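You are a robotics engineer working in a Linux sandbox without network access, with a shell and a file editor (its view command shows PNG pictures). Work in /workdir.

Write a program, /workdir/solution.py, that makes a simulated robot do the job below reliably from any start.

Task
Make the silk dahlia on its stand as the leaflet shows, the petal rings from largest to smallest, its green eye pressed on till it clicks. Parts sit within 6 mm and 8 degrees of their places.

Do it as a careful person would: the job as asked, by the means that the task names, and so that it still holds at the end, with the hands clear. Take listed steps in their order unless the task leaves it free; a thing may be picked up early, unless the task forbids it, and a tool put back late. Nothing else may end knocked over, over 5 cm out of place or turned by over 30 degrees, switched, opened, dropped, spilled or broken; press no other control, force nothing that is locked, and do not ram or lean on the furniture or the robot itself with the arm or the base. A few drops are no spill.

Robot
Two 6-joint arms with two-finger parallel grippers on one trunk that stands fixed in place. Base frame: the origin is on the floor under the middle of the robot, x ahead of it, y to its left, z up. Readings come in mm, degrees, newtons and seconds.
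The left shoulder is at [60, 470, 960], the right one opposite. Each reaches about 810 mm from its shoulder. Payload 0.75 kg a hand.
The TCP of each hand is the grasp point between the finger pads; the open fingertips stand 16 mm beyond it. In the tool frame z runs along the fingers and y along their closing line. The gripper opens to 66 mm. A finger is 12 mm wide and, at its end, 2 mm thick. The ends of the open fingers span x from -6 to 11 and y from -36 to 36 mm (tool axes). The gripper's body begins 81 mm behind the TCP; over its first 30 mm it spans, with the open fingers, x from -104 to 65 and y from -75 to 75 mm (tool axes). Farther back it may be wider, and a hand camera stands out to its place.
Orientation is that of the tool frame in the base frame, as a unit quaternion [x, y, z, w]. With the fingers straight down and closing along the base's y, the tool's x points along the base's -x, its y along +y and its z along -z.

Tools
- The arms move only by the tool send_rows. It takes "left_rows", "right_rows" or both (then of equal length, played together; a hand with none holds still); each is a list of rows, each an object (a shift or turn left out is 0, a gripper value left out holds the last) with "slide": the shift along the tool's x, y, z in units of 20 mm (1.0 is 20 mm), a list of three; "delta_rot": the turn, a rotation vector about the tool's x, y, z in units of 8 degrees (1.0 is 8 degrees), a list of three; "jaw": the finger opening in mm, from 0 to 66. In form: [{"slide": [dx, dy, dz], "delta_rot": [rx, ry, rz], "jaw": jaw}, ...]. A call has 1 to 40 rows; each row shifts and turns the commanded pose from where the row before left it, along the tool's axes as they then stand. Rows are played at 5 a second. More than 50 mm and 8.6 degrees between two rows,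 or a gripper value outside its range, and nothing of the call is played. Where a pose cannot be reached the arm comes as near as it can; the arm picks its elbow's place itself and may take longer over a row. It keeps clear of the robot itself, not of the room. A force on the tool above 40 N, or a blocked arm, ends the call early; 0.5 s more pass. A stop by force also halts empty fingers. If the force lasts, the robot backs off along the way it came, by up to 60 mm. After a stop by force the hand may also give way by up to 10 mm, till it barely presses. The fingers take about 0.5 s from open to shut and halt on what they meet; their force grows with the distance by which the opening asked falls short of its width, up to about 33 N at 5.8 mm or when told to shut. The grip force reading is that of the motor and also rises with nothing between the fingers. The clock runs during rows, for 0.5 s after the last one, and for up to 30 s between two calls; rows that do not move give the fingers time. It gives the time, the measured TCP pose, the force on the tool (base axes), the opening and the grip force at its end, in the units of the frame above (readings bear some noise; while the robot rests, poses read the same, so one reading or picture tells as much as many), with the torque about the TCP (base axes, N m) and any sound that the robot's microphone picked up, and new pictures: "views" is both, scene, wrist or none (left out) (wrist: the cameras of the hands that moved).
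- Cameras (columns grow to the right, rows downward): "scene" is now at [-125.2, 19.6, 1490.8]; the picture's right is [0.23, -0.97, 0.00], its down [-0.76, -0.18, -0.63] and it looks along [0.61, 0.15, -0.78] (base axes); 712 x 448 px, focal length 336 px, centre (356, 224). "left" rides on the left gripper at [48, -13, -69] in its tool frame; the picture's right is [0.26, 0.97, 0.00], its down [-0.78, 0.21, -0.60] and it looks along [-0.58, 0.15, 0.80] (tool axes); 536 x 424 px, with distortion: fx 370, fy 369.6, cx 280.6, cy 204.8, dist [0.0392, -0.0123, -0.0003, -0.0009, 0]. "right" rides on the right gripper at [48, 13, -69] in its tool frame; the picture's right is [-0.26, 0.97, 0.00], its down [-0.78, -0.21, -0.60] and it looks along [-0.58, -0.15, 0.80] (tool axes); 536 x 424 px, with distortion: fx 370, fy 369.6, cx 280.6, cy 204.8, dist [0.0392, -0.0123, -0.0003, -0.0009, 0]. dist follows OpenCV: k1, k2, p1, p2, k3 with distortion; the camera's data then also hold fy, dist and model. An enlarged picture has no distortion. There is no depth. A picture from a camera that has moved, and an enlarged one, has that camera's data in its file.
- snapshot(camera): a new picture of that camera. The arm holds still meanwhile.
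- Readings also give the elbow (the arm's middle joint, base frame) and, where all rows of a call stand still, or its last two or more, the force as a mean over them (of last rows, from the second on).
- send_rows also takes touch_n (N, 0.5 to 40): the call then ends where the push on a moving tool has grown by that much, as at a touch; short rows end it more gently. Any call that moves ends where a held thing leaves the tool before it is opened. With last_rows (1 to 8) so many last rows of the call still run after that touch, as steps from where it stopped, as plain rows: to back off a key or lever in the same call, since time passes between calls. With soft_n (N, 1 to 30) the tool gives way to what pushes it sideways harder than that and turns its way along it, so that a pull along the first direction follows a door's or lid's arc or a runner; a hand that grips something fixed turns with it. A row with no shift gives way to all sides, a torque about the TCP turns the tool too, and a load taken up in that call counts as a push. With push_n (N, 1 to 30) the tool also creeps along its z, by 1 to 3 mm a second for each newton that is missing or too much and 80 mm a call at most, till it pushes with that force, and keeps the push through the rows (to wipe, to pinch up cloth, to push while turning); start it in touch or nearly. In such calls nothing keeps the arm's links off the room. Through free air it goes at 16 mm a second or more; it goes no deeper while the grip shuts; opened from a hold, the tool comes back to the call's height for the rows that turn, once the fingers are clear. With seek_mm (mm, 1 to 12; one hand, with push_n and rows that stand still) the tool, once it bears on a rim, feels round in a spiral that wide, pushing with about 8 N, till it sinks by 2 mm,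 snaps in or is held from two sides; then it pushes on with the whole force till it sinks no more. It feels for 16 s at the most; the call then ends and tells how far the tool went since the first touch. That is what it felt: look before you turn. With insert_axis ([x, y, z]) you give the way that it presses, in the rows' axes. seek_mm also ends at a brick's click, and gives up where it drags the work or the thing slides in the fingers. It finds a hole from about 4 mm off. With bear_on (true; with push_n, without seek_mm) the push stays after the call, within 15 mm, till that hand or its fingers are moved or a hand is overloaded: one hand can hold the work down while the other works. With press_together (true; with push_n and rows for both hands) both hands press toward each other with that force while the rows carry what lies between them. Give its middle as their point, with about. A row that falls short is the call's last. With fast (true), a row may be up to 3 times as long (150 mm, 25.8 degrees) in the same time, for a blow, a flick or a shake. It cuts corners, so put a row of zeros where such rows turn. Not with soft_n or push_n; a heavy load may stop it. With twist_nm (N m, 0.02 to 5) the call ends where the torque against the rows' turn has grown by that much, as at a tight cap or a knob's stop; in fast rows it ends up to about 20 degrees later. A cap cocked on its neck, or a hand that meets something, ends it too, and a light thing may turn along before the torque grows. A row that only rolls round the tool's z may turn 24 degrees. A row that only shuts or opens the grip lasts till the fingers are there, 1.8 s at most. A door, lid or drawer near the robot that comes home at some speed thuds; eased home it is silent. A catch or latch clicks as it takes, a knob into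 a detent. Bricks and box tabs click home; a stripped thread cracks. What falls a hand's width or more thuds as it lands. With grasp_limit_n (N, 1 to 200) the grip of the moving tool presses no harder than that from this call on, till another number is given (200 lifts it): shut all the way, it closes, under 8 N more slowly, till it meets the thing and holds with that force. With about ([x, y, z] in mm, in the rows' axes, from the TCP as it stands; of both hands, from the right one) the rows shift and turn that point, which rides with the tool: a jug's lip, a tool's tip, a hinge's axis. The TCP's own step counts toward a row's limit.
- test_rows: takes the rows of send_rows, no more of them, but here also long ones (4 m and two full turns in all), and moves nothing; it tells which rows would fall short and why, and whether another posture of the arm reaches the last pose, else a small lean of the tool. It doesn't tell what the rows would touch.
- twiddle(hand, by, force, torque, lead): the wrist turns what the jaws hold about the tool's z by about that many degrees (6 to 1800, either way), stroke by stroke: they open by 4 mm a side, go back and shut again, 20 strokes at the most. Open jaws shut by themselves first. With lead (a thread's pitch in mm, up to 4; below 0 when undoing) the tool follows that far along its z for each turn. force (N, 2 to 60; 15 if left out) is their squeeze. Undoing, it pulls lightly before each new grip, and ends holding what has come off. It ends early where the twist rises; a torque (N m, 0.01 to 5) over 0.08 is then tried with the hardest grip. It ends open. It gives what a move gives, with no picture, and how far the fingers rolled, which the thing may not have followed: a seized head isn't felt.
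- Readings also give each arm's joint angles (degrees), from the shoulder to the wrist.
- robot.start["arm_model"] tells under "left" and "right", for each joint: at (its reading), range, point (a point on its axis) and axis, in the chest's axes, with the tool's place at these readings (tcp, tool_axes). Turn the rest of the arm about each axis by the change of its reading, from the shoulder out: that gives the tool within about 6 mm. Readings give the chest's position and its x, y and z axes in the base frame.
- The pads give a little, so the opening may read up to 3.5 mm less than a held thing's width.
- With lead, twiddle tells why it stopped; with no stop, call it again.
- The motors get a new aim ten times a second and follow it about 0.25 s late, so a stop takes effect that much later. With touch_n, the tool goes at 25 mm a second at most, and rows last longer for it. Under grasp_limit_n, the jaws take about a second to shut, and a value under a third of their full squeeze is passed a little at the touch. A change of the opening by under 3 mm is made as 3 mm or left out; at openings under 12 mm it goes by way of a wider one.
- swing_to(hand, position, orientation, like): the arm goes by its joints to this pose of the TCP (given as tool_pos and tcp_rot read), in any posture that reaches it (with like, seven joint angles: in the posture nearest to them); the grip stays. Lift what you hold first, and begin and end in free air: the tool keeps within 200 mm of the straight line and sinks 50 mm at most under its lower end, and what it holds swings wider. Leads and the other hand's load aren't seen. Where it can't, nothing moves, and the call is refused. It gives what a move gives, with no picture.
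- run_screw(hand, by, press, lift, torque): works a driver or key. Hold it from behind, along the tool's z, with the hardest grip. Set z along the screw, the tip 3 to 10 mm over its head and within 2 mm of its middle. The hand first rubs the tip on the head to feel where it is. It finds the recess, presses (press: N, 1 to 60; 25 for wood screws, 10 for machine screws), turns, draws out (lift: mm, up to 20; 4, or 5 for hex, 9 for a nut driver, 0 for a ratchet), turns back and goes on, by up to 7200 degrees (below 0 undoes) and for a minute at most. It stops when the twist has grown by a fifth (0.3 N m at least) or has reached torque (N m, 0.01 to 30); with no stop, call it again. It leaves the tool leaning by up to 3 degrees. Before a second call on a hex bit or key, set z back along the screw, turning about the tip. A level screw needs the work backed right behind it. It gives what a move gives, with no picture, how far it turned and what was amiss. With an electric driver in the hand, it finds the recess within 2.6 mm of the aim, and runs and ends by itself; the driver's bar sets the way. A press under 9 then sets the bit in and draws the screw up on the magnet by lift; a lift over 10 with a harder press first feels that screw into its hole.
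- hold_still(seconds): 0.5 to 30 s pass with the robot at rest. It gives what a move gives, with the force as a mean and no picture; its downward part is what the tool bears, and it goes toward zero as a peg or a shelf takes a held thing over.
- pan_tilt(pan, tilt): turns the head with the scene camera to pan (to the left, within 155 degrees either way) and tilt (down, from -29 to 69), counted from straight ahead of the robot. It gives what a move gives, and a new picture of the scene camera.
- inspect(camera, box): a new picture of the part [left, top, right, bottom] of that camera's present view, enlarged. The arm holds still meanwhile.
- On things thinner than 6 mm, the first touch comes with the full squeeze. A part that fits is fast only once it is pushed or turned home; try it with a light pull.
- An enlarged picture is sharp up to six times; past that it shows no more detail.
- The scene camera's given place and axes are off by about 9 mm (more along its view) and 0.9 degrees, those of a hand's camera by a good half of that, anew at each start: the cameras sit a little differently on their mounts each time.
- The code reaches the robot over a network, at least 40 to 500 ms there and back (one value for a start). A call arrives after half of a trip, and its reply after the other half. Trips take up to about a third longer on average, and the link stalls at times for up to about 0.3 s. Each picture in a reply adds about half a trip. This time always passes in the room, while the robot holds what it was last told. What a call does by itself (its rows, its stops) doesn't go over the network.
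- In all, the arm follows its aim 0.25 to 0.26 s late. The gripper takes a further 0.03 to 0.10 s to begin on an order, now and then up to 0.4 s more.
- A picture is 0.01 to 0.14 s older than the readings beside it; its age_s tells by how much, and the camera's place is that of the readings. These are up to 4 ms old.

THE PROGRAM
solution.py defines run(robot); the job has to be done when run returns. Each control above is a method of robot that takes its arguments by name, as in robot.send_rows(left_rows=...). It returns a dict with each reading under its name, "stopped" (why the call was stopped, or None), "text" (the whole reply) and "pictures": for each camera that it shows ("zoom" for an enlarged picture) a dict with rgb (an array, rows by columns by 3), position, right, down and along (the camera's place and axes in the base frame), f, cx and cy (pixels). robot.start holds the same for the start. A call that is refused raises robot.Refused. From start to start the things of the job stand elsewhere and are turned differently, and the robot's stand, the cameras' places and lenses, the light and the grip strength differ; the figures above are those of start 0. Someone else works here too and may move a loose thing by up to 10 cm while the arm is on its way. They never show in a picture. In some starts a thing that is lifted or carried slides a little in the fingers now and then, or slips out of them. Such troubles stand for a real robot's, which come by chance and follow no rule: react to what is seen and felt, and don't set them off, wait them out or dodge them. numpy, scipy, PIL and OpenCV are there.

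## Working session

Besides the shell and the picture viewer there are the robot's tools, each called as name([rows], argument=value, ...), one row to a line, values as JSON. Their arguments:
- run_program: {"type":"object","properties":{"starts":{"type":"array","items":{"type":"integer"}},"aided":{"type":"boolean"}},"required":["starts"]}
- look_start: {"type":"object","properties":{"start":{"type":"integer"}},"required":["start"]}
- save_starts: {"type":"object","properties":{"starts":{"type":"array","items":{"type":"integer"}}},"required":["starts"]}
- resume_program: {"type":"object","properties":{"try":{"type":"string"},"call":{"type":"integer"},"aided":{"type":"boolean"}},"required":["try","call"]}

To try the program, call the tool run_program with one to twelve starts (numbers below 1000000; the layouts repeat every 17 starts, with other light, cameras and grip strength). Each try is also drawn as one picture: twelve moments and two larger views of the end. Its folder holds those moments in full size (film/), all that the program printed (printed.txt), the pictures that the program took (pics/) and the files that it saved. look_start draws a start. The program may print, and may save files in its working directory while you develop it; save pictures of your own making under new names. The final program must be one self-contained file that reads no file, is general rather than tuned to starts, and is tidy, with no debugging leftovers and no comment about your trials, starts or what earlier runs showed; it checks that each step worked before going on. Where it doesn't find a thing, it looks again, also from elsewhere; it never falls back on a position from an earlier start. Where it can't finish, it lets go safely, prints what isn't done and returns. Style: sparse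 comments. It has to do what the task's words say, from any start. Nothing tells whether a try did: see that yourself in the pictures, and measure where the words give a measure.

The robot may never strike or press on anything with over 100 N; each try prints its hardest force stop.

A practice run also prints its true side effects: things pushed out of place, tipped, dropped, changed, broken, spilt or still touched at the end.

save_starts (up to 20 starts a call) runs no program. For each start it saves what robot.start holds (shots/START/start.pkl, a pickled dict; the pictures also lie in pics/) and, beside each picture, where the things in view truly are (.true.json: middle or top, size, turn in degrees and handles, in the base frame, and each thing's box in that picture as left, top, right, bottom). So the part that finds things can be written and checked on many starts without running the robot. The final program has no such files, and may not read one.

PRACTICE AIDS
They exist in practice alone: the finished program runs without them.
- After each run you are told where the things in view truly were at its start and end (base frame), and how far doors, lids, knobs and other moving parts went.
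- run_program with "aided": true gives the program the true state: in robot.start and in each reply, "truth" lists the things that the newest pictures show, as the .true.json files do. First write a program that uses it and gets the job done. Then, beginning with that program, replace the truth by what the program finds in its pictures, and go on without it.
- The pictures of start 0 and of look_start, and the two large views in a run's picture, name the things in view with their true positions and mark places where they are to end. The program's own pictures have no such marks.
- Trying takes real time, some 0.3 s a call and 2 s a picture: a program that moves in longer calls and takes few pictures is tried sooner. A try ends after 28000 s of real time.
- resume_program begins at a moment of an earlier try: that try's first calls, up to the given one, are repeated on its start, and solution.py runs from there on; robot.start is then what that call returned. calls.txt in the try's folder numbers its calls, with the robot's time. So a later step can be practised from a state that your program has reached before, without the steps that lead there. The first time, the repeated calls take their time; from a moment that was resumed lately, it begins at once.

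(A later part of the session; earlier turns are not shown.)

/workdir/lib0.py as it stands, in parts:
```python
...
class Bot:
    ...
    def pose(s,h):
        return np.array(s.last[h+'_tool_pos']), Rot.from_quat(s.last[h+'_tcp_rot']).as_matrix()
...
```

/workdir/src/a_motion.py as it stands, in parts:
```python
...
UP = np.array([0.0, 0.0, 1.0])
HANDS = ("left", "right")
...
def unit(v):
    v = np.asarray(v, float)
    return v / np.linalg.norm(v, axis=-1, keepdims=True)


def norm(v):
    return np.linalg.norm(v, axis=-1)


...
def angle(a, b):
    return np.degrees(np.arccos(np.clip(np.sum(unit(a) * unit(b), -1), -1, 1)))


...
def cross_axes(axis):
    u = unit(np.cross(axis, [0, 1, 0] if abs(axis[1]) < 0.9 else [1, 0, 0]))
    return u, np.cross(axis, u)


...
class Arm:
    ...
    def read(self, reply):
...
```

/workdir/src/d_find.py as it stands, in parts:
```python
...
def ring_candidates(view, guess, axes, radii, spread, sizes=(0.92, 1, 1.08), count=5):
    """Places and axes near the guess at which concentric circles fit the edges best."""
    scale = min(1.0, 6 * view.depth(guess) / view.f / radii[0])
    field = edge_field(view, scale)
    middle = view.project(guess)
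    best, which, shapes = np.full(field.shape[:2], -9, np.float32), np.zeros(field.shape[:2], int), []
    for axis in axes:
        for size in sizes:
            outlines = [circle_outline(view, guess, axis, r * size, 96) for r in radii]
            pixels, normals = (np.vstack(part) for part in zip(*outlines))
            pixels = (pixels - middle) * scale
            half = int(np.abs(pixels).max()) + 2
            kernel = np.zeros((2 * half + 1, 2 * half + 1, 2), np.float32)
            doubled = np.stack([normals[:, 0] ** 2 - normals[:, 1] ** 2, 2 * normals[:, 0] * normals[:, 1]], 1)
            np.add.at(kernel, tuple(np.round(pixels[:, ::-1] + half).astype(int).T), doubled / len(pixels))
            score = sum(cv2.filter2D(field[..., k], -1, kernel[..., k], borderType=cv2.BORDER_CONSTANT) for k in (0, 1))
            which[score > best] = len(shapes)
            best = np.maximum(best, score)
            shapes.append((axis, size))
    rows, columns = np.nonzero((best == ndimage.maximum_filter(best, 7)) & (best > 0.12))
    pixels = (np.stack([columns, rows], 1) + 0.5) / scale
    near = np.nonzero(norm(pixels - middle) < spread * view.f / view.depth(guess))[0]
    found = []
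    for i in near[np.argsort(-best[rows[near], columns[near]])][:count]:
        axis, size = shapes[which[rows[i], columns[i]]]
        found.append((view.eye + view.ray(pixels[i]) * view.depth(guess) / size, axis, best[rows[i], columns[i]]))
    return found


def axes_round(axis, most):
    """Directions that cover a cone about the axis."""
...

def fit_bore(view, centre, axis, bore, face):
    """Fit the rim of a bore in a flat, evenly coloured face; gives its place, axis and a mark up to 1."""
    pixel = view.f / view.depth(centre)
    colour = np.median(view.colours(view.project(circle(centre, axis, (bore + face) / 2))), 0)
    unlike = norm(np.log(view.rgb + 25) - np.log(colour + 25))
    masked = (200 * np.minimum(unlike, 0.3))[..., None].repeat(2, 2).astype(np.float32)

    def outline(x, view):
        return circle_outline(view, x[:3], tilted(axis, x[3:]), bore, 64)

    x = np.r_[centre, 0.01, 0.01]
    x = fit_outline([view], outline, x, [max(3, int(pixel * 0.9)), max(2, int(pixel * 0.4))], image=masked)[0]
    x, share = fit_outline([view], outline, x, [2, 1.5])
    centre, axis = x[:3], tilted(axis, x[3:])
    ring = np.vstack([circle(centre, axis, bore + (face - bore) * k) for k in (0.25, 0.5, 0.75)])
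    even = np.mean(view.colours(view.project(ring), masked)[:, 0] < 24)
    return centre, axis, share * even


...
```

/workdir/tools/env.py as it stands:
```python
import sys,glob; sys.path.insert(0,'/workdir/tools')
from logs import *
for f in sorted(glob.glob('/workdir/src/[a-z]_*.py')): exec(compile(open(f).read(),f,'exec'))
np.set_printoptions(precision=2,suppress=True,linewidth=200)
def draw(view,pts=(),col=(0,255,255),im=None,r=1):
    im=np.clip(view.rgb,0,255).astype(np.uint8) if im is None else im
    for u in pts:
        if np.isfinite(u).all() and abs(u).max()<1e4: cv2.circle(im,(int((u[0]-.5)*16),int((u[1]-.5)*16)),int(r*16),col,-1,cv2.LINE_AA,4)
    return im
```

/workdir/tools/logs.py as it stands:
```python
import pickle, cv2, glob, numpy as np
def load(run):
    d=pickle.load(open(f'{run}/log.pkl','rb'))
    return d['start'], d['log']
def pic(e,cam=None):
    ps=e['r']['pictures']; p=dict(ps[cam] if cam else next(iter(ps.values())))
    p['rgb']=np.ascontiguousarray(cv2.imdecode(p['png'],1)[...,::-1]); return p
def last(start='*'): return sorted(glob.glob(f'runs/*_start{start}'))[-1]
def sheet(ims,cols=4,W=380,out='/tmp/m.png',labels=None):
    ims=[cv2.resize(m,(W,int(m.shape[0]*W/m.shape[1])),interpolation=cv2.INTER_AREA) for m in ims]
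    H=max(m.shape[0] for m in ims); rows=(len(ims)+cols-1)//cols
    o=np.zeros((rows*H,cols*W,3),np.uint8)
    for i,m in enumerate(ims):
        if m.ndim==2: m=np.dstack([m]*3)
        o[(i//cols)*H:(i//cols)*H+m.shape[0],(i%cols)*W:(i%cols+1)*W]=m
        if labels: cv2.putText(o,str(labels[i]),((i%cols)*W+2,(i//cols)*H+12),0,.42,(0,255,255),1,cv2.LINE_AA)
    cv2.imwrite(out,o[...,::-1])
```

View /tmp/m.png

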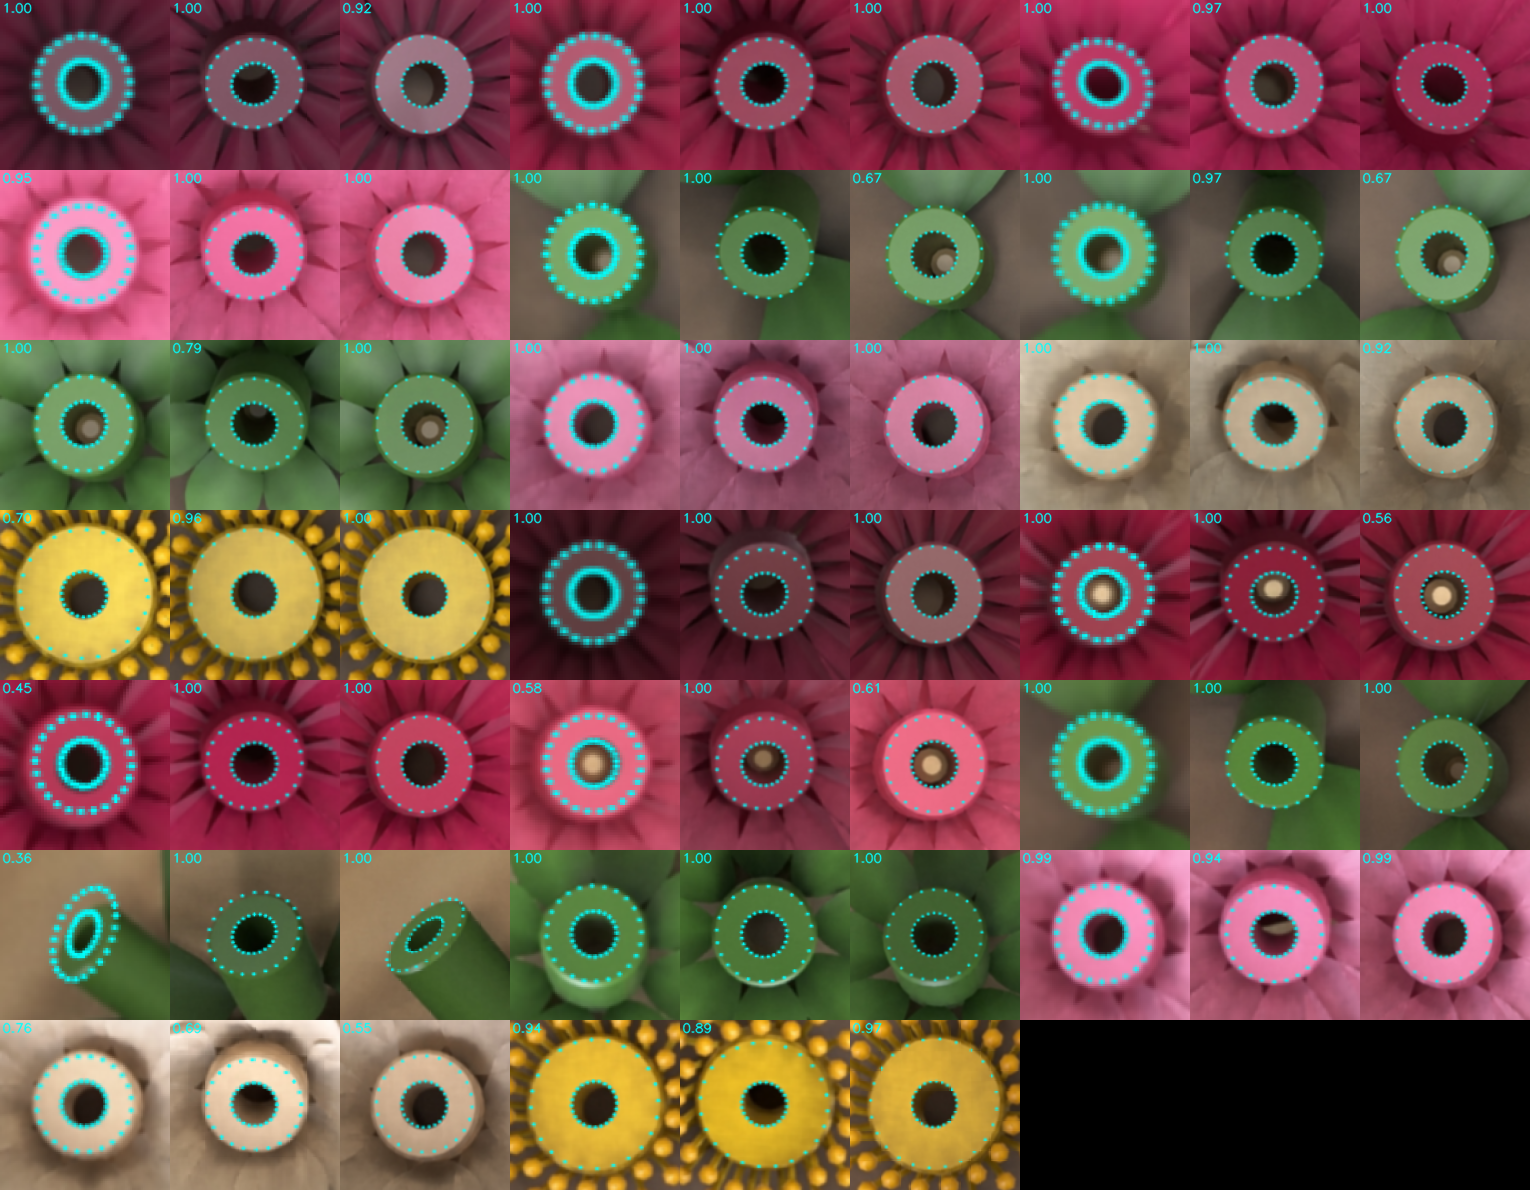

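```bash
cd /workdir && python3 /tmp/fing.py | cut -c1-100; python3 - <<'E'
exec(open('/workdir/tools/env.py').read())
for s in range(8):
    st=pickle.load(open(f'/workdir/shots/{s}/start.pkl','rb'))
    for h in HANDS:
        p=st['pictures'][h]; R=Rotation.from_quat(st[h+'_tcp_rot']).as_matrix()
        print(s,h,R.T@(np.array(p['position'])-st[h+'_tool_pos']),np.round(R.T@p['along'],3).tolist(),p['f'],p['cx'],p['cy'],p['rgb'].shape)
E
```

```text
[5.116, -4.385, 2.086, 0.211, 0.37, 0.113, 0.426, -0.061] 2.2863830190020824
[4.998, -5.01, 1.71, 0.189, 0.399, 0.118, 0.479, -0.053] 1.5345108903591285
[5.018, -5.018, 1.661, 0.176, 0.397, 0.115, 0.496, -0.062] 1.2028976661773494
[5.053, -5.053, 1.58, 0.161, 0.4, 0.115, 0.517, 0.016] 0.9053144478478075
[5.059, -5.059, 1.57, 0.158, 0.387, 0.114, 0.523, 0.049] 0.7189571610354573
[5.023, -5.023, 1.607, 0.161, 0.386, 0.114, 0.513, 0.051] 0.4703839232289433
[5.027, -5.027, 1.599, 0.161, 0.383, 0.114, 0.514, 0.052] 0.481630788522853
1 left [ 3.51  6.21 -2.33] [ 48.56 -12.24 -70.34] {-1: [(np.int32(0), np.int32(4)), (np.int32(7), np
1 right [ 0.46 -0.9  -2.46] [ 48.17  12.61 -68.9 ] {-1: [(np.int32(1), np.int32(5)), (np.int32(7), n
4 left [-0.47  5.43  7.92] [ 47.17 -13.84 -70.72] {-1: [(np.int32(0), np.int32(4)), (np.int32(7), np
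4 right [ 0.23 -5.98  5.36] [ 47.78  12.75 -68.56] {-1: [(np.int32(1), np.int32(5)), (np.int32(7), n
13 left [ 5.73  1.45 -7.29] [ 48.45 -13.28 -70.85] {-1: [(np.int32(0), np.int32(1)), (np.int32(1), n
13 right [1.75 0.82 3.31] [ 48.04  12.6  -69.18] {-1: [(np.int32(1), np.int32(5)), (np.int32(7), np.
14 left [ 5.68  1.74 -4.58] [ 48.77 -12.5  -70.92] {-1: [(np.int32(0), np.int32(1)), (np.int32(1), n
14 right [ 2.32 -3.07 -2.23] [ 48.08  12.81 -69.38] {-1: [(np.int32(1), np.int32(5)), (np.int32(7), 
0 left [ 47.1  -11.45 -70.72] [-0.575, 0.153, 0.804] 370.0 280.6 204.8 (424, 536, 3)
0 right [ 47.61  13.04 -69.14] [-0.577, -0.154, 0.802] 370.0 280.6 204.8 (424, 536, 3)
1 left [ 48.73 -12.5  -70.5 ] [-0.577, 0.154, 0.802] 370.0 280.6 204.8 (424, 536, 3)
1 right [ 47.85  12.52 -69.19] [-0.577, -0.152, 0.803] 370.0 280.6 204.8 (424, 536, 3)
2 left [ 46.92 -11.66 -70.52] [-0.576, 0.152, 0.803] 370.0 280.6 204.8 (424, 536, 3)
2 right [ 47.7   12.88 -69.01] [-0.576, -0.152, 0.803] 370.0 280.6 204.8 (424, 536, 3)
3 left [ 47.52 -11.7  -70.79] [-0.576, 0.154, 0.802] 370.0 280.6 204.8 (424, 536, 3)
3 right [ 47.94  12.96 -68.68] [-0.578, -0.152, 0.802] 370.0 280.6 204.8 (424, 536, 3)
4 left [ 47.21 -13.9  -70.72] [-0.576, 0.155, 0.803] 370.0 280.6 204.8 (424, 536, 3)
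4 right [ 47.5   12.5  -69.15] [-0.576, -0.152, 0.803] 370.0 280.6 204.8 (424, 536, 3)
5 left [ 48.29 -11.7  -70.58] [-0.576, 0.153, 0.803] 370.0 280.6 204.8 (424, 536, 3)
5 right [ 48.08  12.69 -68.93] [-0.576, -0.153, 0.803] 370.0 280.6 204.8 (424, 536, 3)
6 left [ 49.88 -12.78 -69.71] [-0.577, 0.153, 0.802] 370.0 280.6 204.8 (424, 536, 3)
6 right [ 47.75  12.54 -69.14] [-0.577, -0.152, 0.802] 370.0 280.6 204.8 (424, 536, 3)
7 left [ 48.51 -12.64 -70.57] [-0.574, 0.155, 0.804] 370.0 280.6 204.8 (424, 536, 3)
7 right [ 47.89  12.61 -68.94] [-0.575, -0.153, 0.804] 370.0 280.6 204.8 (424, 536, 3)
```

```bash
cd /workdir && cat > /tmp/a.py <<'E'
exec(open('tools/env.py').read())
ims=[];lab=[]
for s in (1,4,13,14):
    st,L=load(last(s))
    for e in L:
        if e['tag'] and e['tag'][0]=='finger' and e['call']=='snapshot' and e['tag'][2]==60:
            im=pic(e)['rgb']; im[::40]=255; im[:,::40]=255; ims.append(im); lab.append((s,e['tag'][1]))
sheet(ims,4,400,labels=lab)
st,L=load(last(4))
last_={}
for e in L:
    r=e['r']
    for h in HANDS:
        if h+'_tool_pos' in r: last_[h]=(np.array(r[h+'_tool_pos']),Rotation.from_quat(r[h+'_tcp_rot']).as_matrix())
    if e['call']=='snapshot':
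        h=e['args']['camera']; p=r['pictures'][h]; P,R=last_[h]
        print(h,h+'_tool_pos' in r,P,R.T@(np.array(p['position'])-P),np.round(R.T@p['along'],3).tolist(),np.round(R.T@p['right'],3).tolist())
E
python3 /tmp/a.py | awk 'NR<14 || NR>36'
```

```text
left False [ 267.5  470.1 1092.9] [ 47.08 -13.84 -70.7 ] [-0.577, 0.155, 0.802] [0.256, 0.967, -0.003]
left False [ 267.3  470.1 1092.7] [ 47.06 -13.71 -70.83] [-0.577, 0.153, 0.802] [0.256, 0.967, -0.001]
right False [ 267.1 -469.9 1092.7] [ 47.67  12.75 -68.64] [-0.577, -0.152, 0.802] [-0.255, 0.967, -0.0]
right False [ 266.9 -469.9 1092.4] [ 47.65  12.75 -68.74] [-0.577, -0.152, 0.803] [-0.255, 0.967, -0.0]
left False [443.1  69.3 887.2] [ 49.06 -13.93 -70.24] [-0.577, 0.154, 0.802] [0.257, 0.966, -0.001]
left False [415.8  34.7 850.6] [ 48.13 -13.95 -70.7 ] [-0.577, 0.154, 0.802] [0.257, 0.966, -0.001]
left False [440.7  66.9 823.7] [ 48.61 -13.73 -70.06] [-0.578, 0.154, 0.802] [0.257, 0.966, 0.0]
left False [518.6 382.9 864.1] [ 49.23 -13.92 -70.22] [-0.578, 0.154, 0.801] [0.256, 0.967, -0.001]
left False [486.4 366.4 824.9] [ 48.   -13.86 -71.1 ] [-0.578, 0.154, 0.802] [0.257, 0.966, 0.0]
left False [509.6 386.7 798.7] [ 49.06 -13.77 -70.08] [-0.578, 0.154, 0.801] [0.256, 0.967, -0.001]
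left False [323.8 197.8 865.6] [ 48.05 -13.73 -71.11] [-0.576, 0.155, 0.802] [0.257, 0.966, -0.002]
left False [289.1 211.7 829.4] [ 46.99 -13.68 -70.77] [-0.577, 0.155, 0.802] [0.256, 0.967, -0.002]
left False [321.8 206.  802.3] [ 47.81 -13.5  -71.29] [-0.578, 0.153, 0.802] [0.257, 0.967, 0.0]
right False [ 585.1 -180.8  802.6] [ 47.17  12.68 -69.02] [-0.576, -0.153, 0.803] [-0.257, 0.966, 0.0]
right False [ 397.2 -306.1  867.8] [ 47.35  12.7  -68.85] [-0.577, -0.151, 0.803] [-0.254, 0.967, -0.001]
right False [ 366.6 -284.8  833.3] [ 47.78  12.69 -68.85] [-0.577, -0.151, 0.803] [-0.256, 0.967, -0.003]
right False [ 389.3 -303.8  805.1] [ 47.33  13.36 -69.  ] [-0.575, -0.153, 0.804] [-0.256, 0.967, 0.0]
right False [ 546.7 -415.3  857.4] [ 47.44  12.64 -69.06] [-0.576, -0.152, 0.803] [-0.256, 0.967, -0.001]
right False [ 531.3 -412.5  829. ] [ 47.48  12.74 -69.02] [-0.576, -0.155, 0.803] [-0.257, 0.966, 0.002]
right False [ 531.8 -407.5  800.6] [ 47.16  12.74 -68.67] [-0.576, -0.156, 0.803] [-0.256, 0.967, 0.004]
right False [ 487.1 -386.9  859.9] [ 47.55  12.87 -69.11] [-0.576, -0.152, 0.803] [-0.254, 0.967, 0.001]
right False [ 462.8 -376.4  825.4] [ 48.17  12.35 -68.66] [-0.579, -0.151, 0.801] [-0.256, 0.967, -0.003]
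right False [ 474.1 -356.1  798.7] [ 47.69  12.57 -68.83] [-0.578, -0.153, 0.801] [-0.254, 0.967, 0.001]
```

View /tmp/m.png

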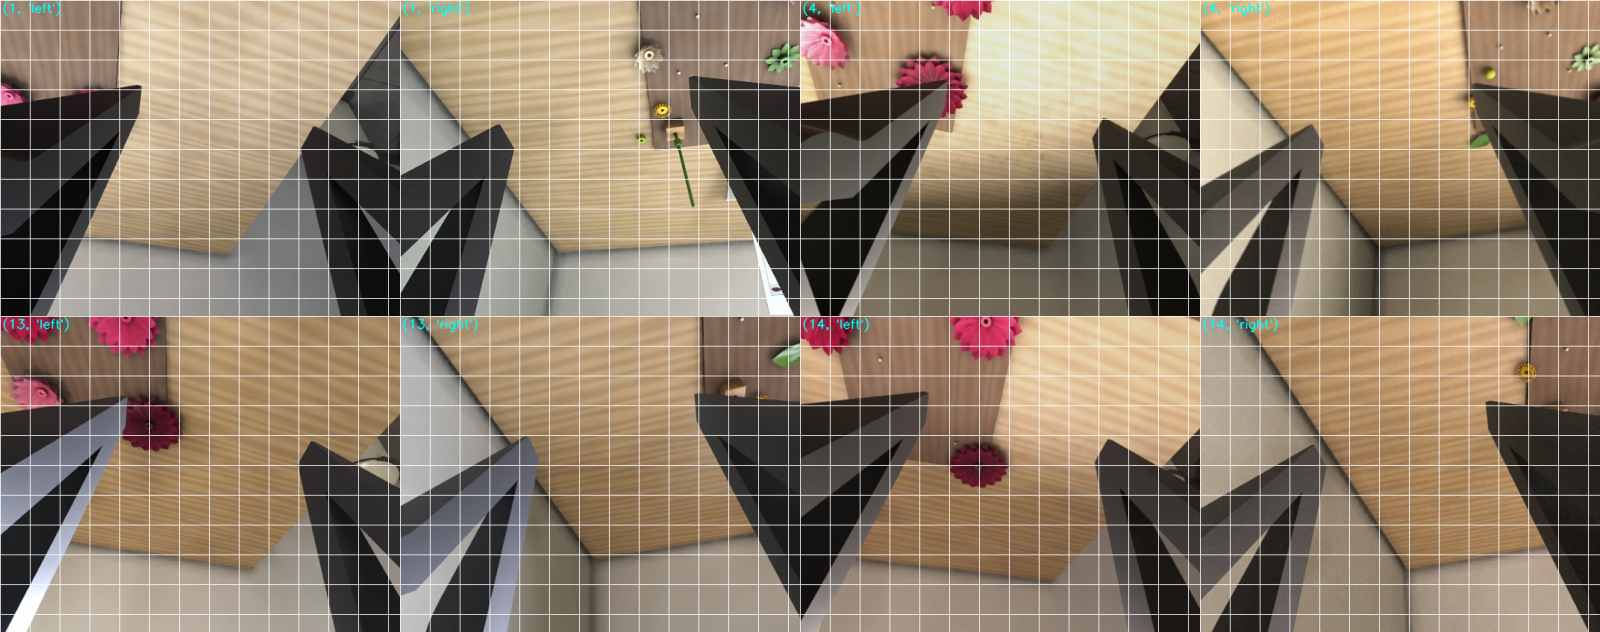

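```bash
cd /workdir && cat > /tmp/a.py <<'E'
exec(open('tools/env.py').read())
for s in (1,4,13,14):
  st,L=load(last(s))
  last_={};D={h:[] for h in HANDS}
  for e in L:
    r=e['r']
    for h in HANDS:
        if h+'_tool_pos' in r: last_[h]=(np.array(r[h+'_tool_pos']),Rotation.from_quat(r[h+'_tcp_rot']).as_matrix())
    if e['call']=='snapshot':
        h=e['args']['camera']; p=r['pictures'][h]; P,R=last_[h]
        D[h].append((P,R,np.array(p['position']),np.array([p['right'],p['down'],p['along']])))
  for h in HANDS:
    A=np.vstack([np.hstack([R,np.eye(3)]) for P,R,E,_ in D[h]]); b=np.concatenate([E-P for P,R,E,_ in D[h]])
    x=np.linalg.lstsq(A,b,rcond=None)[0]; print(s,h,x,(A@x-b).reshape(-1,3).std(0), np.mean([C@R for P,R,E,C in D[h]],0).round(4).tolist())
print([k for k in L[5]['r']], [ (e['call'],list(e['r'])) for e in L if e['call']=='snapshot'][0])
E
python3 /tmp/a.py
```

```text
1 left [ 47.79 -12.68 -69.4   -0.9    0.49   1.05] [0.14 0.24 0.16] [[0.2559, 0.9667, -0.0001], [-0.7753, 0.2051, -0.5974], [-0.5775, 0.153, 0.8019]]
1 right [ 47.85  12.61 -69.46  -0.07   0.14  -0.38] [0.14 0.17 0.13] [[-0.2565, 0.9665, -0.0006], [-0.7755, -0.2061, -0.5967], [-0.5769, -0.1526, 0.8024]]
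4 left [ 47.8  -12.58 -69.58   0.64  -1.17   1.2 ] [0.16 0.12 0.17] [[0.2566, 0.9665, -0.001], [-0.7752, 0.2052, -0.5975], [-0.5773, 0.1541, 0.8019]]
4 right [ 47.78  12.72 -69.38   0.01  -0.13  -0.5 ] [0.18 0.2  0.17] [[-0.2557, 0.9667, 0.0003], [-0.7762, -0.2051, -0.5962], [-0.5763, -0.1527, 0.8029]]
13 left [ 47.72 -12.52 -69.17  -0.86  -0.86   1.49] [0.17 0.18 0.16] [[0.2567, 0.9665, 0.0012], [-0.7748, 0.2066, -0.5975], [-0.5777, 0.1525, 0.8019]]
13 right [ 47.87  12.66 -69.54  -0.14  -0.11  -0.58] [0.17 0.17 0.2 ] [[-0.2552, 0.9669, 0.001], [-0.7759, -0.2041, -0.597], [-0.577, -0.1531, 0.8023]]
14 left [ 47.86 -12.61 -69.6   -1.22   0.27   1.17] [0.13 0.18 0.18] [[0.2552, 0.9669, 0.0021], [-0.7754, 0.2059, -0.5969], [-0.5775, 0.1507, 0.8023]]
14 right [ 47.84  12.67 -69.49  -0.13   0.12  -0.53] [0.16 0.18 0.19] [[-0.2557, 0.9668, 0.0003], [-0.7759, -0.205, -0.5965], [-0.5766, -0.1528, 0.8026]]
['stopped', 'text', 't', 'left_tool_pos', 'left_tcp_rot', 'left_contact_force', 'left_mean force', 'left_wrist_torque', 'left_gripper_width', 'left_grasp_force', 'left_joint angles', 'left_elbow', 'right_tool_pos', 'right_tcp_rot', 'right_contact_force', 'right_mean force', 'right_wrist_torque', 'right_gripper_width', 'right_grasp_force', 'right_joint angles', 'right_elbow', "left joints allow a turn about the tool's z of", 'chest position', 'chest axes', 'head pan, tilt', 'truth', 'pictures'] ('snapshot', ['stopped', 'text', 'taken', 'truth', 'pictures'])
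```

```bash
cd /workdir && cat > src/c_view.py <<'E'


class Camera:
    """A pinhole camera."""

    def __init__(self, eye, axes, f, middle, size):
        self.eye, self.axes, self.f = np.array(eye, float), np.array(axes, float), f
        self.middle, self.size = np.array(middle), np.array(size)

    def depth(self, points):
        return (points - self.eye) @ self.axes[2]

    def scale(self, point):
        """Pixels a millimetre."""
        return self.f / self.depth(point)

    def project(self, points):
        local = (np.asarray(points) - self.eye) @ self.axes.T
        return self.middle + self.f * local[..., :2] / local[..., 2:]

    def ray(self, pixels):
        local = (np.asarray(pixels) - self.middle) / self.f
        return local @ self.axes[:2] + self.axes[2]

    def on_plane(self, pixels, point, normal=UP):
        ray = self.ray(pixels)
        return self.eye + ray * ((point - self.eye) @ normal / (ray @ normal))[..., None]

    def shows(self, pixels):
        return ((pixels > 1) & (pixels < self.size - 1)).all(-1)

    def box(self, points, border=0.0):
        """The box round these points, for an enlarged picture."""
        points = np.atleast_2d(points)
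        pixels, border = self.project(points), border * self.scale(points.mean(0))
        low, high = pixels.min(0) - border, pixels.max(0) + border
        half = np.clip(((high - low) / self.size).max(), 1 / 6, 1) * self.size / 2
        middle = np.clip((low + high) / 2, half, self.size - half)
        return np.r_[middle - half, middle + half].tolist()


class View(Camera):
    """A picture with its camera."""

    def __init__(self, pic):
        rgb = pic["rgb"]
        super().__init__(pic["position"], [pic["right"], pic["down"], pic["along"]], pic["f"],
                         [pic["cx"], pic["cy"]], rgb.shape[1::-1])
        self.rgb = cv2.GaussianBlur(rgb.astype(np.float32), (0, 0), 0.8)

    def colours(self, pixels, image=None):
        grid = (pixels - 0.5).astype(np.float32).reshape(len(pixels), -1, 2)
        image = self.rgb if image is None else image
        found = cv2.remap(image, grid, None, cv2.INTER_LINEAR, borderMode=cv2.BORDER_REPLICATE)
        return found.reshape(pixels.shape[:-1] + image.shape[2:])

    def edges(self, pixels, normals, reach, image=None):
        """Offset and strength of the sharpest colour step along each normal."""
        steps = np.arange(-reach - 1, reach + 1.01, 0.5)
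        strip = self.colours(pixels[:, None] + normals[:, None] * steps[:, None], image)
        slope = norm((strip[:, 4:] - strip[:, :-4]).reshape(len(pixels), len(steps) - 4, -1)) / 2
        peak = np.clip(slope.argmax(1), 1, slope.shape[1] - 2)
        a, b, c = (slope[np.arange(len(peak)), peak + k] for k in (-1, 0, 1))
        offset = steps[peak + 2] + 0.25 * np.clip((a - c) / np.minimum(a - 2 * b + c, -1e-6), -2, 2)
        return offset, b * ((b >= a) & (b >= c) & self.shows(pixels))


def fit_outline(views, outline, x, reaches, prior=None, least=1.5):
    """Adjust x till outline(x, view) -> (pixels, normals) lies on edges; also gives the share that does."""
    x = np.array(x, float)
    for reach in reaches:
        marks = []
        for view in views:
            pixels, normals = outline(x, view)
            offset, strength = view.edges(pixels, normals, reach)
            marks.append((pixels + normals * offset[:, None], normals, strength > least))

        def misses(y):
            return np.concatenate([np.sum((outline(y, view)[0] - pixels) * normals, 1)[good]
                                   for view, (pixels, normals, good) in zip(views, marks)])

        def errors(step):
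            miss = misses(x + step) / max(0.4, reach / 8)
            return np.r_[np.sign(miss) * np.sqrt(np.log1p(miss ** 2)), prior(x + step) if prior else [], 1e-2 * step]

        x = x + least_squares(errors, np.zeros(len(x)), max_nfev=15, xtol=1e-4, ftol=1e-4).x
    return x, np.sum(np.abs(misses(x)) < 1.0) / sum(len(mark[2]) for mark in marks)


def line_outline(view, starts, ends, count):
    a, b = view.project(starts), view.project(ends)
    pixels = a[:, None] + (b - a)[:, None] * ((np.arange(count) + 0.5) / count)[:, None]
    normals = unit(b - a)[:, ::-1] * [1, -1]
    return pixels.reshape(-1, 2), np.repeat(normals, count, 0)


def circle(centre, axis, radius, count=48):
    u, v = cross_axes(axis)
    a = np.arange(count)[:, None] * 2 * np.pi / count
    return centre + radius * (u * np.cos(a) + v * np.sin(a))


def circle_outline(view, centre, axis, radius, count=48):
    pixels = view.project(circle(centre, axis, radius, count))
    return pixels, unit(np.roll(pixels, -1, 0) - np.roll(pixels, 1, 0))[:, ::-1] * [1, -1]
E
python3 - <<'E'
s=open('/workdir/src/d_find.py').read()
i=s.index('def fit_bore')
s=s[:i]+'''def circle_poses(view, pixels, radius):
    """The two (centre, axis) of a circle of this radius that is seen through these pixels."""
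    ahead = unit(view.ray(pixels.mean(0)))
    frame = np.array([*cross_axes(ahead), ahead])
    local = view.ray(pixels) @ frame.T
    x, y = (local[:, :2] / local[:, 2:]).T
    a, b, c, d, e = np.linalg.lstsq(np.stack([x * x, 2 * x * y, y * y, 2 * x, 2 * y], 1), np.ones(len(x)), rcond=None)[0]
    (low, mid, high), vectors = np.linalg.eigh([[a, b, d], [b, c, e], [d, e, -1]])
    if not low < 0 < mid:
        return []
    along, aside = vectors[:, 0] * np.sign(vectors[2, 0]) @ frame, vectors[:, 2] @ frame
    s, c = np.sqrt((high - mid) / (high - low)), np.sqrt((mid - low) / (high - low))
    return [(view.eye + radius * (k * low * s * aside + high * c * along) / np.sqrt(-low * high), -k * s * aside - c * along)
            for k in (-1, 1)]


def fit_circle(view, centre, axis, radius, reaches, image=None, least=1.5):
    """Both poses of the circle on the nearest edges, and the share of it that lies on an edge."""
    a = np.arange(96) * np.pi / 48
    waves = np.stack([np.ones(96), np.cos(a), np.sin(a), np.cos(2 * a), np.sin(2 * a)], 1)
    for reach in reaches:
        pixels, normals = circle_outline(view, centre, axis, radius, 96)
        offset, strength = view.edges(pixels, normals, reach, image)
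        weight = seen = (strength > least) * 1.0
        for width in (reach / 2, reach / 3, reach / 5, 0.7, 0.5):
            terms = np.linalg.solve((waves.T * weight) @ waves + np.diag([0.05, 0.05, 0.05, 0.3, 0.3]), (waves.T * weight) @ offset)
            miss = offset - waves @ terms
            weight = seen / (1 + (miss / max(width, 0.5)) ** 2) ** 2
        poses = circle_poses(view, pixels + normals * (waves @ terms)[:, None], radius)
        if not poses:
            return [(centre, axis)] * 2, 0.0
        poses.sort(key=lambda pose: -pose[1] @ axis)
        centre, axis = poses[0]
    return poses, np.mean(seen * (np.abs(miss) < 0.9))


def fit_bore(view, centre, axis, bore, face):
    """Both poses of a bore's rim in a flat, evenly coloured face, and a mark up to 1."""
    pixel = view.scale(centre)
    colour = np.median(view.colours(view.project(circle(centre, axis, (bore + face) / 2))), 0)
    unlike = np.minimum(norm(np.log(view.rgb + 25) - np.log(colour + 25)), 0.3).astype(np.float32)
    poses = fit_circle(view, centre, axis, bore, [max(3, int(pixel * k)) for k in (0.9, 0.5)], 200 * unlike)[0]
    poses, share = fit_circle(view, *poses[0], bore, [2.5, 2])
    ring = np.vstack([circle(*poses[0], bore + (face - bore) * k) for k in (0.25, 0.5, 0.75)])
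    return poses, share * np.mean(view.colours(view.project(ring), unlike) < 0.13)


def find_bore(view, guess, axis, bore, face, spread, tilt):
    best = [(guess, axis)] * 2, 0.0
    for centre, start, score in ring_candidates(view, guess, axes_round(axis, tilt), (bore, face), spread):
        poses, mark = fit_bore(view, centre, start, bore, face)
        if mark > best[1] and 0.8 < view.depth(poses[0][0]) / view.depth(guess) < 1.25:
            best = sorted(poses, key=lambda pose: -pose[1] @ axis), mark
        if best[1] > 0.85:
            break
    return best
'''
s=s.replace("scale = min(1.0, 6 * view.depth(guess) / view.f / radii[0])","scale = min(1.0, 5 / view.scale(guess) / radii[0])").replace("spread * view.f / view.depth(guess)","spread * view.scale(guess)")
open('/workdir/src/d_find.py','w').write(s)
E
cat > /tmp/a.py <<'E'
exec(open('tools/env.py').read())
import time
ims=[];lab=[]
for run in sys.argv[1:]:
  st,L=load(run)
  for e in L:
    t=e['tag']
    if t and isinstance(t[0],dict) and t[3]=='zoom' and e['call']=='inspect':
        n=t[0]['name']
        if any(k in n for k in ('stand','stem','eye')): continue
        v=View(pic(e)); c=np.array(t[0]['centre']); c[2]=758
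        face=9 if 'crown' in n else 6.7
        t0=time.time()
        P,m=find_bore(v,c,UP,3.2,face,30,45); ce,ax=P[0]
        P2,m2=fit_circle(v,ce,ax,face,[3,2])
        print(n[:20],t[0]['size'][0],t[0]['tilt'],t[1],'px/mm %.1f'%(v.f/v.depth(c)),ce-c,'tilt %.1f %.1f'%(angle(ax,UP),angle(P[1][1],UP)),'view %.1f'%angle(ax,v.eye-ce),'m %.2f'%m,'%.2fs'%(time.time()-t0),'face %.2f %.2f'%(face*v.depth(ce)/v.depth(P2[0][0]),m2))
E
python3 /tmp/a.py runs/013_start1 runs/013_start13
```

```text
petal ring 124.0 0 0 px/mm 2.6 [-7.94  3.12 -9.28] tilt 1.4 23.1 view 12.3 m 1.00 1.34s face 7.00 1.00
petal ring 124.0 0 1 px/mm 5.5 [-4.61  8.86 -6.71] tilt 0.7 46.0 view 23.0 m 1.00 0.33s face 6.91 1.00
petal ring 124.0 0 2 px/mm 6.8 [-6.61  3.35 -3.95] tilt 1.0 23.7 view 11.4 m 0.96 0.27s face 6.88 1.00
petal ring 110.0 0 0 px/mm 2.6 [ -2.69   8.62 -11.52] tilt 0.0 20.1 view 10.1 m 1.00 1.24s face 7.10 1.00
petal ring 110.0 0 1 px/mm 5.5 [ 2.87  9.69 -7.49] tilt 1.2 44.4 view 22.7 m 1.00 0.32s face 6.93 0.99
petal ring 110.0 0 2 px/mm 6.6 [-1.65  7.73 -5.06] tilt 1.4 21.4 view 10.0 m 1.00 0.27s face 6.89 1.00
petal ring 96.0 25 0 px/mm 2.9 [  0.82   7.77 -13.95] tilt 25.7 37.8 view 31.0 m 1.00 0.83s face 7.06 1.00
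petal ring 96.0 25 1 px/mm 5.5 [ 5.36  7.4  -9.59] tilt 19.1 24.5 view 5.0 m 1.00 0.26s face 6.92 0.88
petal ring 96.0 25 2 px/mm 6.7 [ 1.83  6.94 -7.72] tilt 24.9 38.3 view 30.4 m 1.00 0.22s face 6.88 0.99
petal ring 82.0 0 0 px/mm 3.2 [ -9.55   2.35 -11.13] tilt 3.4 17.9 view 7.5 m 1.00 0.75s face 7.16 1.00
petal ring 82.0 0 1 px/mm 5.3 [-10.71   3.43  -7.66] tilt 1.3 42.8 view 20.8 m 1.00 0.27s face 6.96 0.84
petal ring 82.0 0 2 px/mm 6.6 [-7.29  2.6  -5.33] tilt 2.2 20.7 view 9.7 m 1.00 0.26s face 6.88 1.00
dahlia leaf collar 124.0 0 0 px/mm 2.6 [-0.11  1.38 -1.02] tilt 5.2 14.4 view 4.8 m 1.00 1.15s face 6.61 1.00
dahlia leaf collar 124.0 0 1 px/mm 5.6 [ 2.48 -0.24  9.24] tilt 2.4 45.3 view 22.2 m 1.00 0.26s face 6.47 0.88
dahlia leaf collar 124.0 0 2 px/mm 6.7 [-1.55 -0.06  5.68] tilt 3.9 16.6 view 7.8 m 1.00 0.23s face 6.32 1.00
dahlia leaf collar 124.0 0 0 px/mm 2.6 [-0.12  2.81 -0.49] tilt 11.7 13.9 view 8.6 m 1.00 1.15s face 6.58 1.00
dahlia leaf collar 124.0 0 1 px/mm 5.6 [2.78 2.21 8.95] tilt 2.4 43.2 view 20.6 m 0.99 0.27s face 6.37 0.86
dahlia leaf collar 124.0 0 2 px/mm 6.7 [-2.03 -0.4   4.88] tilt 4.5 16.0 view 8.0 m 1.00 0.22s face 6.31 1.00
dahlia calyx 48.0 0 0 px/mm 4.4 [-1.81  1.31 -3.35] tilt 3.7 18.2 view 9.4 m 1.00 0.32s face 7.15 0.84
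dahlia calyx 48.0 0 1 px/mm 5.6 [2.16 0.15 3.61] tilt 2.8 43.4 view 20.8 m 0.81 0.30s face 6.92 0.90
dahlia calyx 48.0 0 2 px/mm 6.9 [-2.16 -0.57  1.16] tilt 2.7 18.0 view 9.3 m 1.00 0.24s face 6.85 0.99
petal ring 62.0 0 0 px/mm 3.7 [-3.06  0.82 -6.94] tilt 2.9 15.4 view 7.9 m 1.00 0.43s face 7.10 0.92
petal ring 62.0 0 1 px/mm 5.4 [ 0.53 -0.44 -0.98] tilt 2.2 37.6 view 18.6 m 1.00 0.28s face 6.90 0.96
petal ring 62.0 0 2 px/mm 6.5 [-2.55  0.14 -1.56] tilt 1.3 16.3 view 8.3 m 1.00 0.23s face 6.86 0.99
petal ring 48.0 0 0 px/mm 4.3 [-0.18  2.14 -7.2 ] tilt 2.6 16.8 view 8.7 m 1.00 0.35s face 6.95 0.83
petal ring 48.0 0 1 px/mm 5.5 [ 2.21 -1.69 -1.01] tilt 2.5 41.5 view 20.8 m 1.00 0.28s face 6.89 0.91
petal ring 48.0 0 2 px/mm 6.6 [-0.11  0.53 -1.84] tilt 1.8 19.4 view 10.5 m 0.90 0.24s face 6.84 0.98
stamen crown 30.0 0 0 px/mm 5.4 [-0.27  3.04 -8.21] tilt 1.8 16.6 view 7.8 m 0.92 0.31s face 9.22 0.86
stamen crown 30.0 0 1 px/mm 5.7 [ 0.41  2.54 -2.85] tilt 5.7 12.2 view 3.8 m 0.97 0.29s face 9.20 0.81
stamen crown 30.0 0 2 px/mm 6.8 [-1.63 -1.78 -2.39] tilt 4.3 14.3 view 6.6 m 1.00 0.27s face 9.18 0.99
petal ring 124.0 0 0 px/mm 2.6 [-2.14 -0.34 -7.58] tilt 0.9 19.7 view 10.3 m 1.00 1.27s face 7.11 1.00
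petal ring 124.0 0 1 px/mm 5.6 [ 0.11  1.54 -2.46] tilt 0.8 45.5 view 22.7 m 1.00 0.28s face 6.97 0.61
petal ring 124.0 0 2 px/mm 6.8 [-2.11  1.66 -0.78] tilt 2.2 21.6 view 11.6 m 1.00 0.31s face 6.88 1.00
petal ring 110.0 0 0 px/mm 2.7 [-0.09 -2.44 -1.91] tilt 10.6 16.0 view 10.5 m 1.00 1.28s face 7.18 1.00
petal ring 110.0 0 1 px/mm 5.4 [ 1.78 -2.02 -2.97] tilt 2.2 40.5 view 19.3 m 1.00 0.29s face 7.10 0.78
petal ring 110.0 0 2 px/mm 6.6 [ 0.08 -0.69 -1.51] tilt 1.9 15.2 view 6.7 m 1.00 0.24s face 6.90 0.95
petal ring 96.0 0 0 px/mm 2.9 [  0.15  -0.83 -11.04] tilt 2.6 14.2 view 5.8 m 1.00 0.77s face 7.46 0.95
petal ring 96.0 0 1 px/mm 5.4 [ 2.48 -0.53 -2.28] tilt 1.7 41.5 view 21.4 m 1.00 0.36s face 7.01 0.83
petal ring 96.0 0 2 px/mm 6.4 [ 1.2   0.32 -1.78] tilt 2.2 18.7 view 10.3 m 1.00 0.32s face 6.89 0.89
petal ring 82.0 0 0 px/mm 3.2 [-1.55 -1.12 -6.07] tilt 9.0 12.7 view 6.1 m 1.00 0.88s face 7.10 1.00
petal ring 82.0 0 1 px/mm 5.4 [-0.7  0.4 -2.5] tilt 0.7 40.9 view 20.3 m 1.00 0.26s face 6.99 0.75
petal ring 82.0 0 2 px/mm 6.5 [-1.78  0.7  -1.03] tilt 1.6 16.7 view 7.9 m 1.00 0.22s face 6.91 0.94
dahlia leaf collar 124.0 0 0 px/mm 2.6 [  1.04  -6.08 -10.69] tilt 10.3 12.1 view 4.7 m 1.00 1.10s face 6.98 0.98
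dahlia leaf collar 124.0 0 1 px/mm 5.6 [ 1.07  0.59 -4.22] tilt 1.2 42.5 view 21.8 m 1.00 0.25s face 6.89 0.97
dahlia leaf collar 124.0 0 2 px/mm 6.7 [ 1.65 -5.33 -1.35] tilt 1.0 22.0 view 10.9 m 1.00 0.21s face 6.56 0.85
dahlia leaf collar 124.0 49 0 px/mm 2.7 [  9.36  -5.94 -23.42] tilt 51.1 71.9 view 61.5 m 0.81 1.14s face 6.89 0.90
dahlia leaf collar 124.0 49 1 px/mm 5.8 [  1.72  -3.36 -14.97] tilt 21.1 51.6 view 34.8 m 1.00 0.27s face 6.56 0.85
dahlia leaf collar 124.0 49 2 px/mm 7.1 [ 10.18  -5.73 -13.53] tilt 50.8 76.5 view 63.7 m 1.00 0.22s face 6.40 0.86
dahlia calyx 48.0 15 0 px/mm 4.6 [ -0.89  -7.11 -16.27] tilt 14.3 24.9 view 17.3 m 1.00 0.40s face 6.95 0.74
dahlia calyx 48.0 15 1 px/mm 5.8 [  0.87  -1.42 -14.13] tilt 15.5 24.3 view 4.4 m 1.00 0.36s face 6.90 0.62
dahlia calyx 48.0 15 2 px/mm 7.3 [ -1.11  -5.45 -10.31] tilt 14.5 29.2 view 20.3 m 1.00 0.27s face 6.86 0.86
petal ring 62.0 0 0 px/mm 3.7 [  3.5  -8.4 -20.2] tilt 4.1 18.5 view 8.0 m 1.00 0.54s face 7.43 0.94
petal ring 62.0 0 1 px/mm 5.4 [  1.72  -1.49 -14.46] tilt 1.5 38.1 view 19.7 m 0.94 0.25s face 7.06 0.80
petal ring 62.0 0 2 px/mm 6.5 [  3.43  -7.02 -11.91] tilt 0.9 19.7 view 9.6 m 1.00 0.21s face 6.93 0.60
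petal ring 48.0 0 0 px/mm 4.3 [  1.61  -7.28 -17.44] tilt 3.3 18.4 view 8.5 m 0.81 0.45s face 7.38 0.84
petal ring 48.0 0 1 px/mm 5.4 [  3.13  -1.12 -14.35] tilt 1.2 40.3 view 20.7 m 0.73 0.30s face 7.03 0.82
petal ring 48.0 0 2 px/mm 6.7 [  1.53  -5.63 -10.2 ] tilt 0.4 19.7 view 9.6 m 0.85 0.25s face 6.90 0.94
stamen crown 30.0 0 0 px/mm 5.4 [ -0.14  -4.84 -16.82] tilt 0.8 17.8 view 8.6 m 0.94 0.29s face 9.33 0.79
stamen crown 30.0 0 1 px/mm 5.6 [  3.25  -2.44 -13.64] tilt 1.3 30.4 view 15.7 m 0.91 0.25s face 9.32 0.82
stamen crown 30.0 0 2 px/mm 7.0 [  1.11  -5.01 -11.19] tilt 1.2 21.9 view 11.5 m 0.98 0.23s face 9.22 0.84
```

```bash
cd /workdir && cat > /tmp/a.py <<'E'
exec(open('tools/env.py').read())
import time
ims=[];lab=[]
for run in sys.argv[1:]:
  st,L=load(run)
  for e in L:
    t=e['tag']
    if t and isinstance(t[0],dict) and t[3]=='zoom' and e['call']=='inspect' and t[1]!=1:
        n=t[0]['name']
        if 'ring' not in n or t[0]['size'][0] not in (110,62): continue
        pp=pic(e); v=View(pp); c=np.array(t[0]['centre']); c[2]=758
        P,m=find_bore(v,c,UP,3.2,6.7,30,45); ce,ax=P[0]; out=[]
        for g in (1,1.5,2.2,3):
            im=cv2.GaussianBlur((255*(pp['rgb']/255.)**g).astype(np.float32),(0,0),.8)
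            P1,_=fit_circle(v,ce,ax,3.2,[2.5,2],im,.3); P2,m2=fit_circle(v,ce,ax,6.9,[3,2],im,.3)
            out.append(6.9*v.depth(P1[0][0])/v.depth(P2[0][0]))
        print(run,n[:20],t[0]['size'][0],t[1],'px/mm %.1f'%(v.f/v.depth(c)),np.array(out))
        if t[0]['size'][0]==62 and t[1]==2:
            u=v.project(ce).astype(int); print(pp['rgb'][u[1],u[0]+15:u[0]+52,0], pp['rgb'].shape)
E
python3 /tmp/a.py runs/013_start1 runs/013_start13 runs/013_start4
```

```text
runs/013_start1 petal ring 110.0 0 px/mm 2.6 [7.1  7.06 6.99 6.91]
runs/013_start1 petal ring 110.0 2 px/mm 6.6 [6.88 6.87 6.84 6.81]
runs/013_start1 petal ring 62.0 0 px/mm 3.7 [7.1  7.05 7.   6.96]
runs/013_start1 petal ring 62.0 2 px/mm 6.5 [6.86 6.85 6.84 6.83]
[ 60  60  60  60  61  51 111 229 205 210 213 216 217 215 215 217 217 216 216 216 216 217 216 215 214 215 216 214 215 223 176 140 151 152 163 163 153] (421, 536, 3)
runs/013_start13 petal ring 110.0 0 px/mm 2.7 [7.18 7.12 7.01 6.89]
runs/013_start13 petal ring 110.0 2 px/mm 6.6 [6.9  6.87 6.83 6.77]
runs/013_start13 petal ring 62.0 0 px/mm 3.7 [7.44 7.34 7.21 7.12]
runs/013_start13 petal ring 62.0 2 px/mm 6.5 [7.11 7.09 7.05 7.01]
[ 51  50  53  57 130 235 246 244 246 246 246 246 248 246 246 247 245 243 243 244 245 245 244 245 244 245 233 182 177 181 172 164 163 151 101  88  90] (421, 536, 3)
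runs/013_start4 petal ring 110.0 0 px/mm 2.6 [7.71 7.48 7.23 7.05]
runs/013_start4 petal ring 110.0 2 px/mm 6.6 [6.96 6.9  7.02 6.77]
runs/013_start4 petal ring 62.0 0 px/mm 3.8 [7.63 7.47 7.29 7.14]
runs/013_start4 petal ring 62.0 2 px/mm 6.8 [7.24 7.18 7.1  7.04]
[ 60  65  63  98 166 230 251 252 255 255 255 255 255 255 255 254 253 255 255 254 252 255 255 253 253 255 250 230 226 228 228 231 225 199 177 173 177] (421, 536, 3)
```

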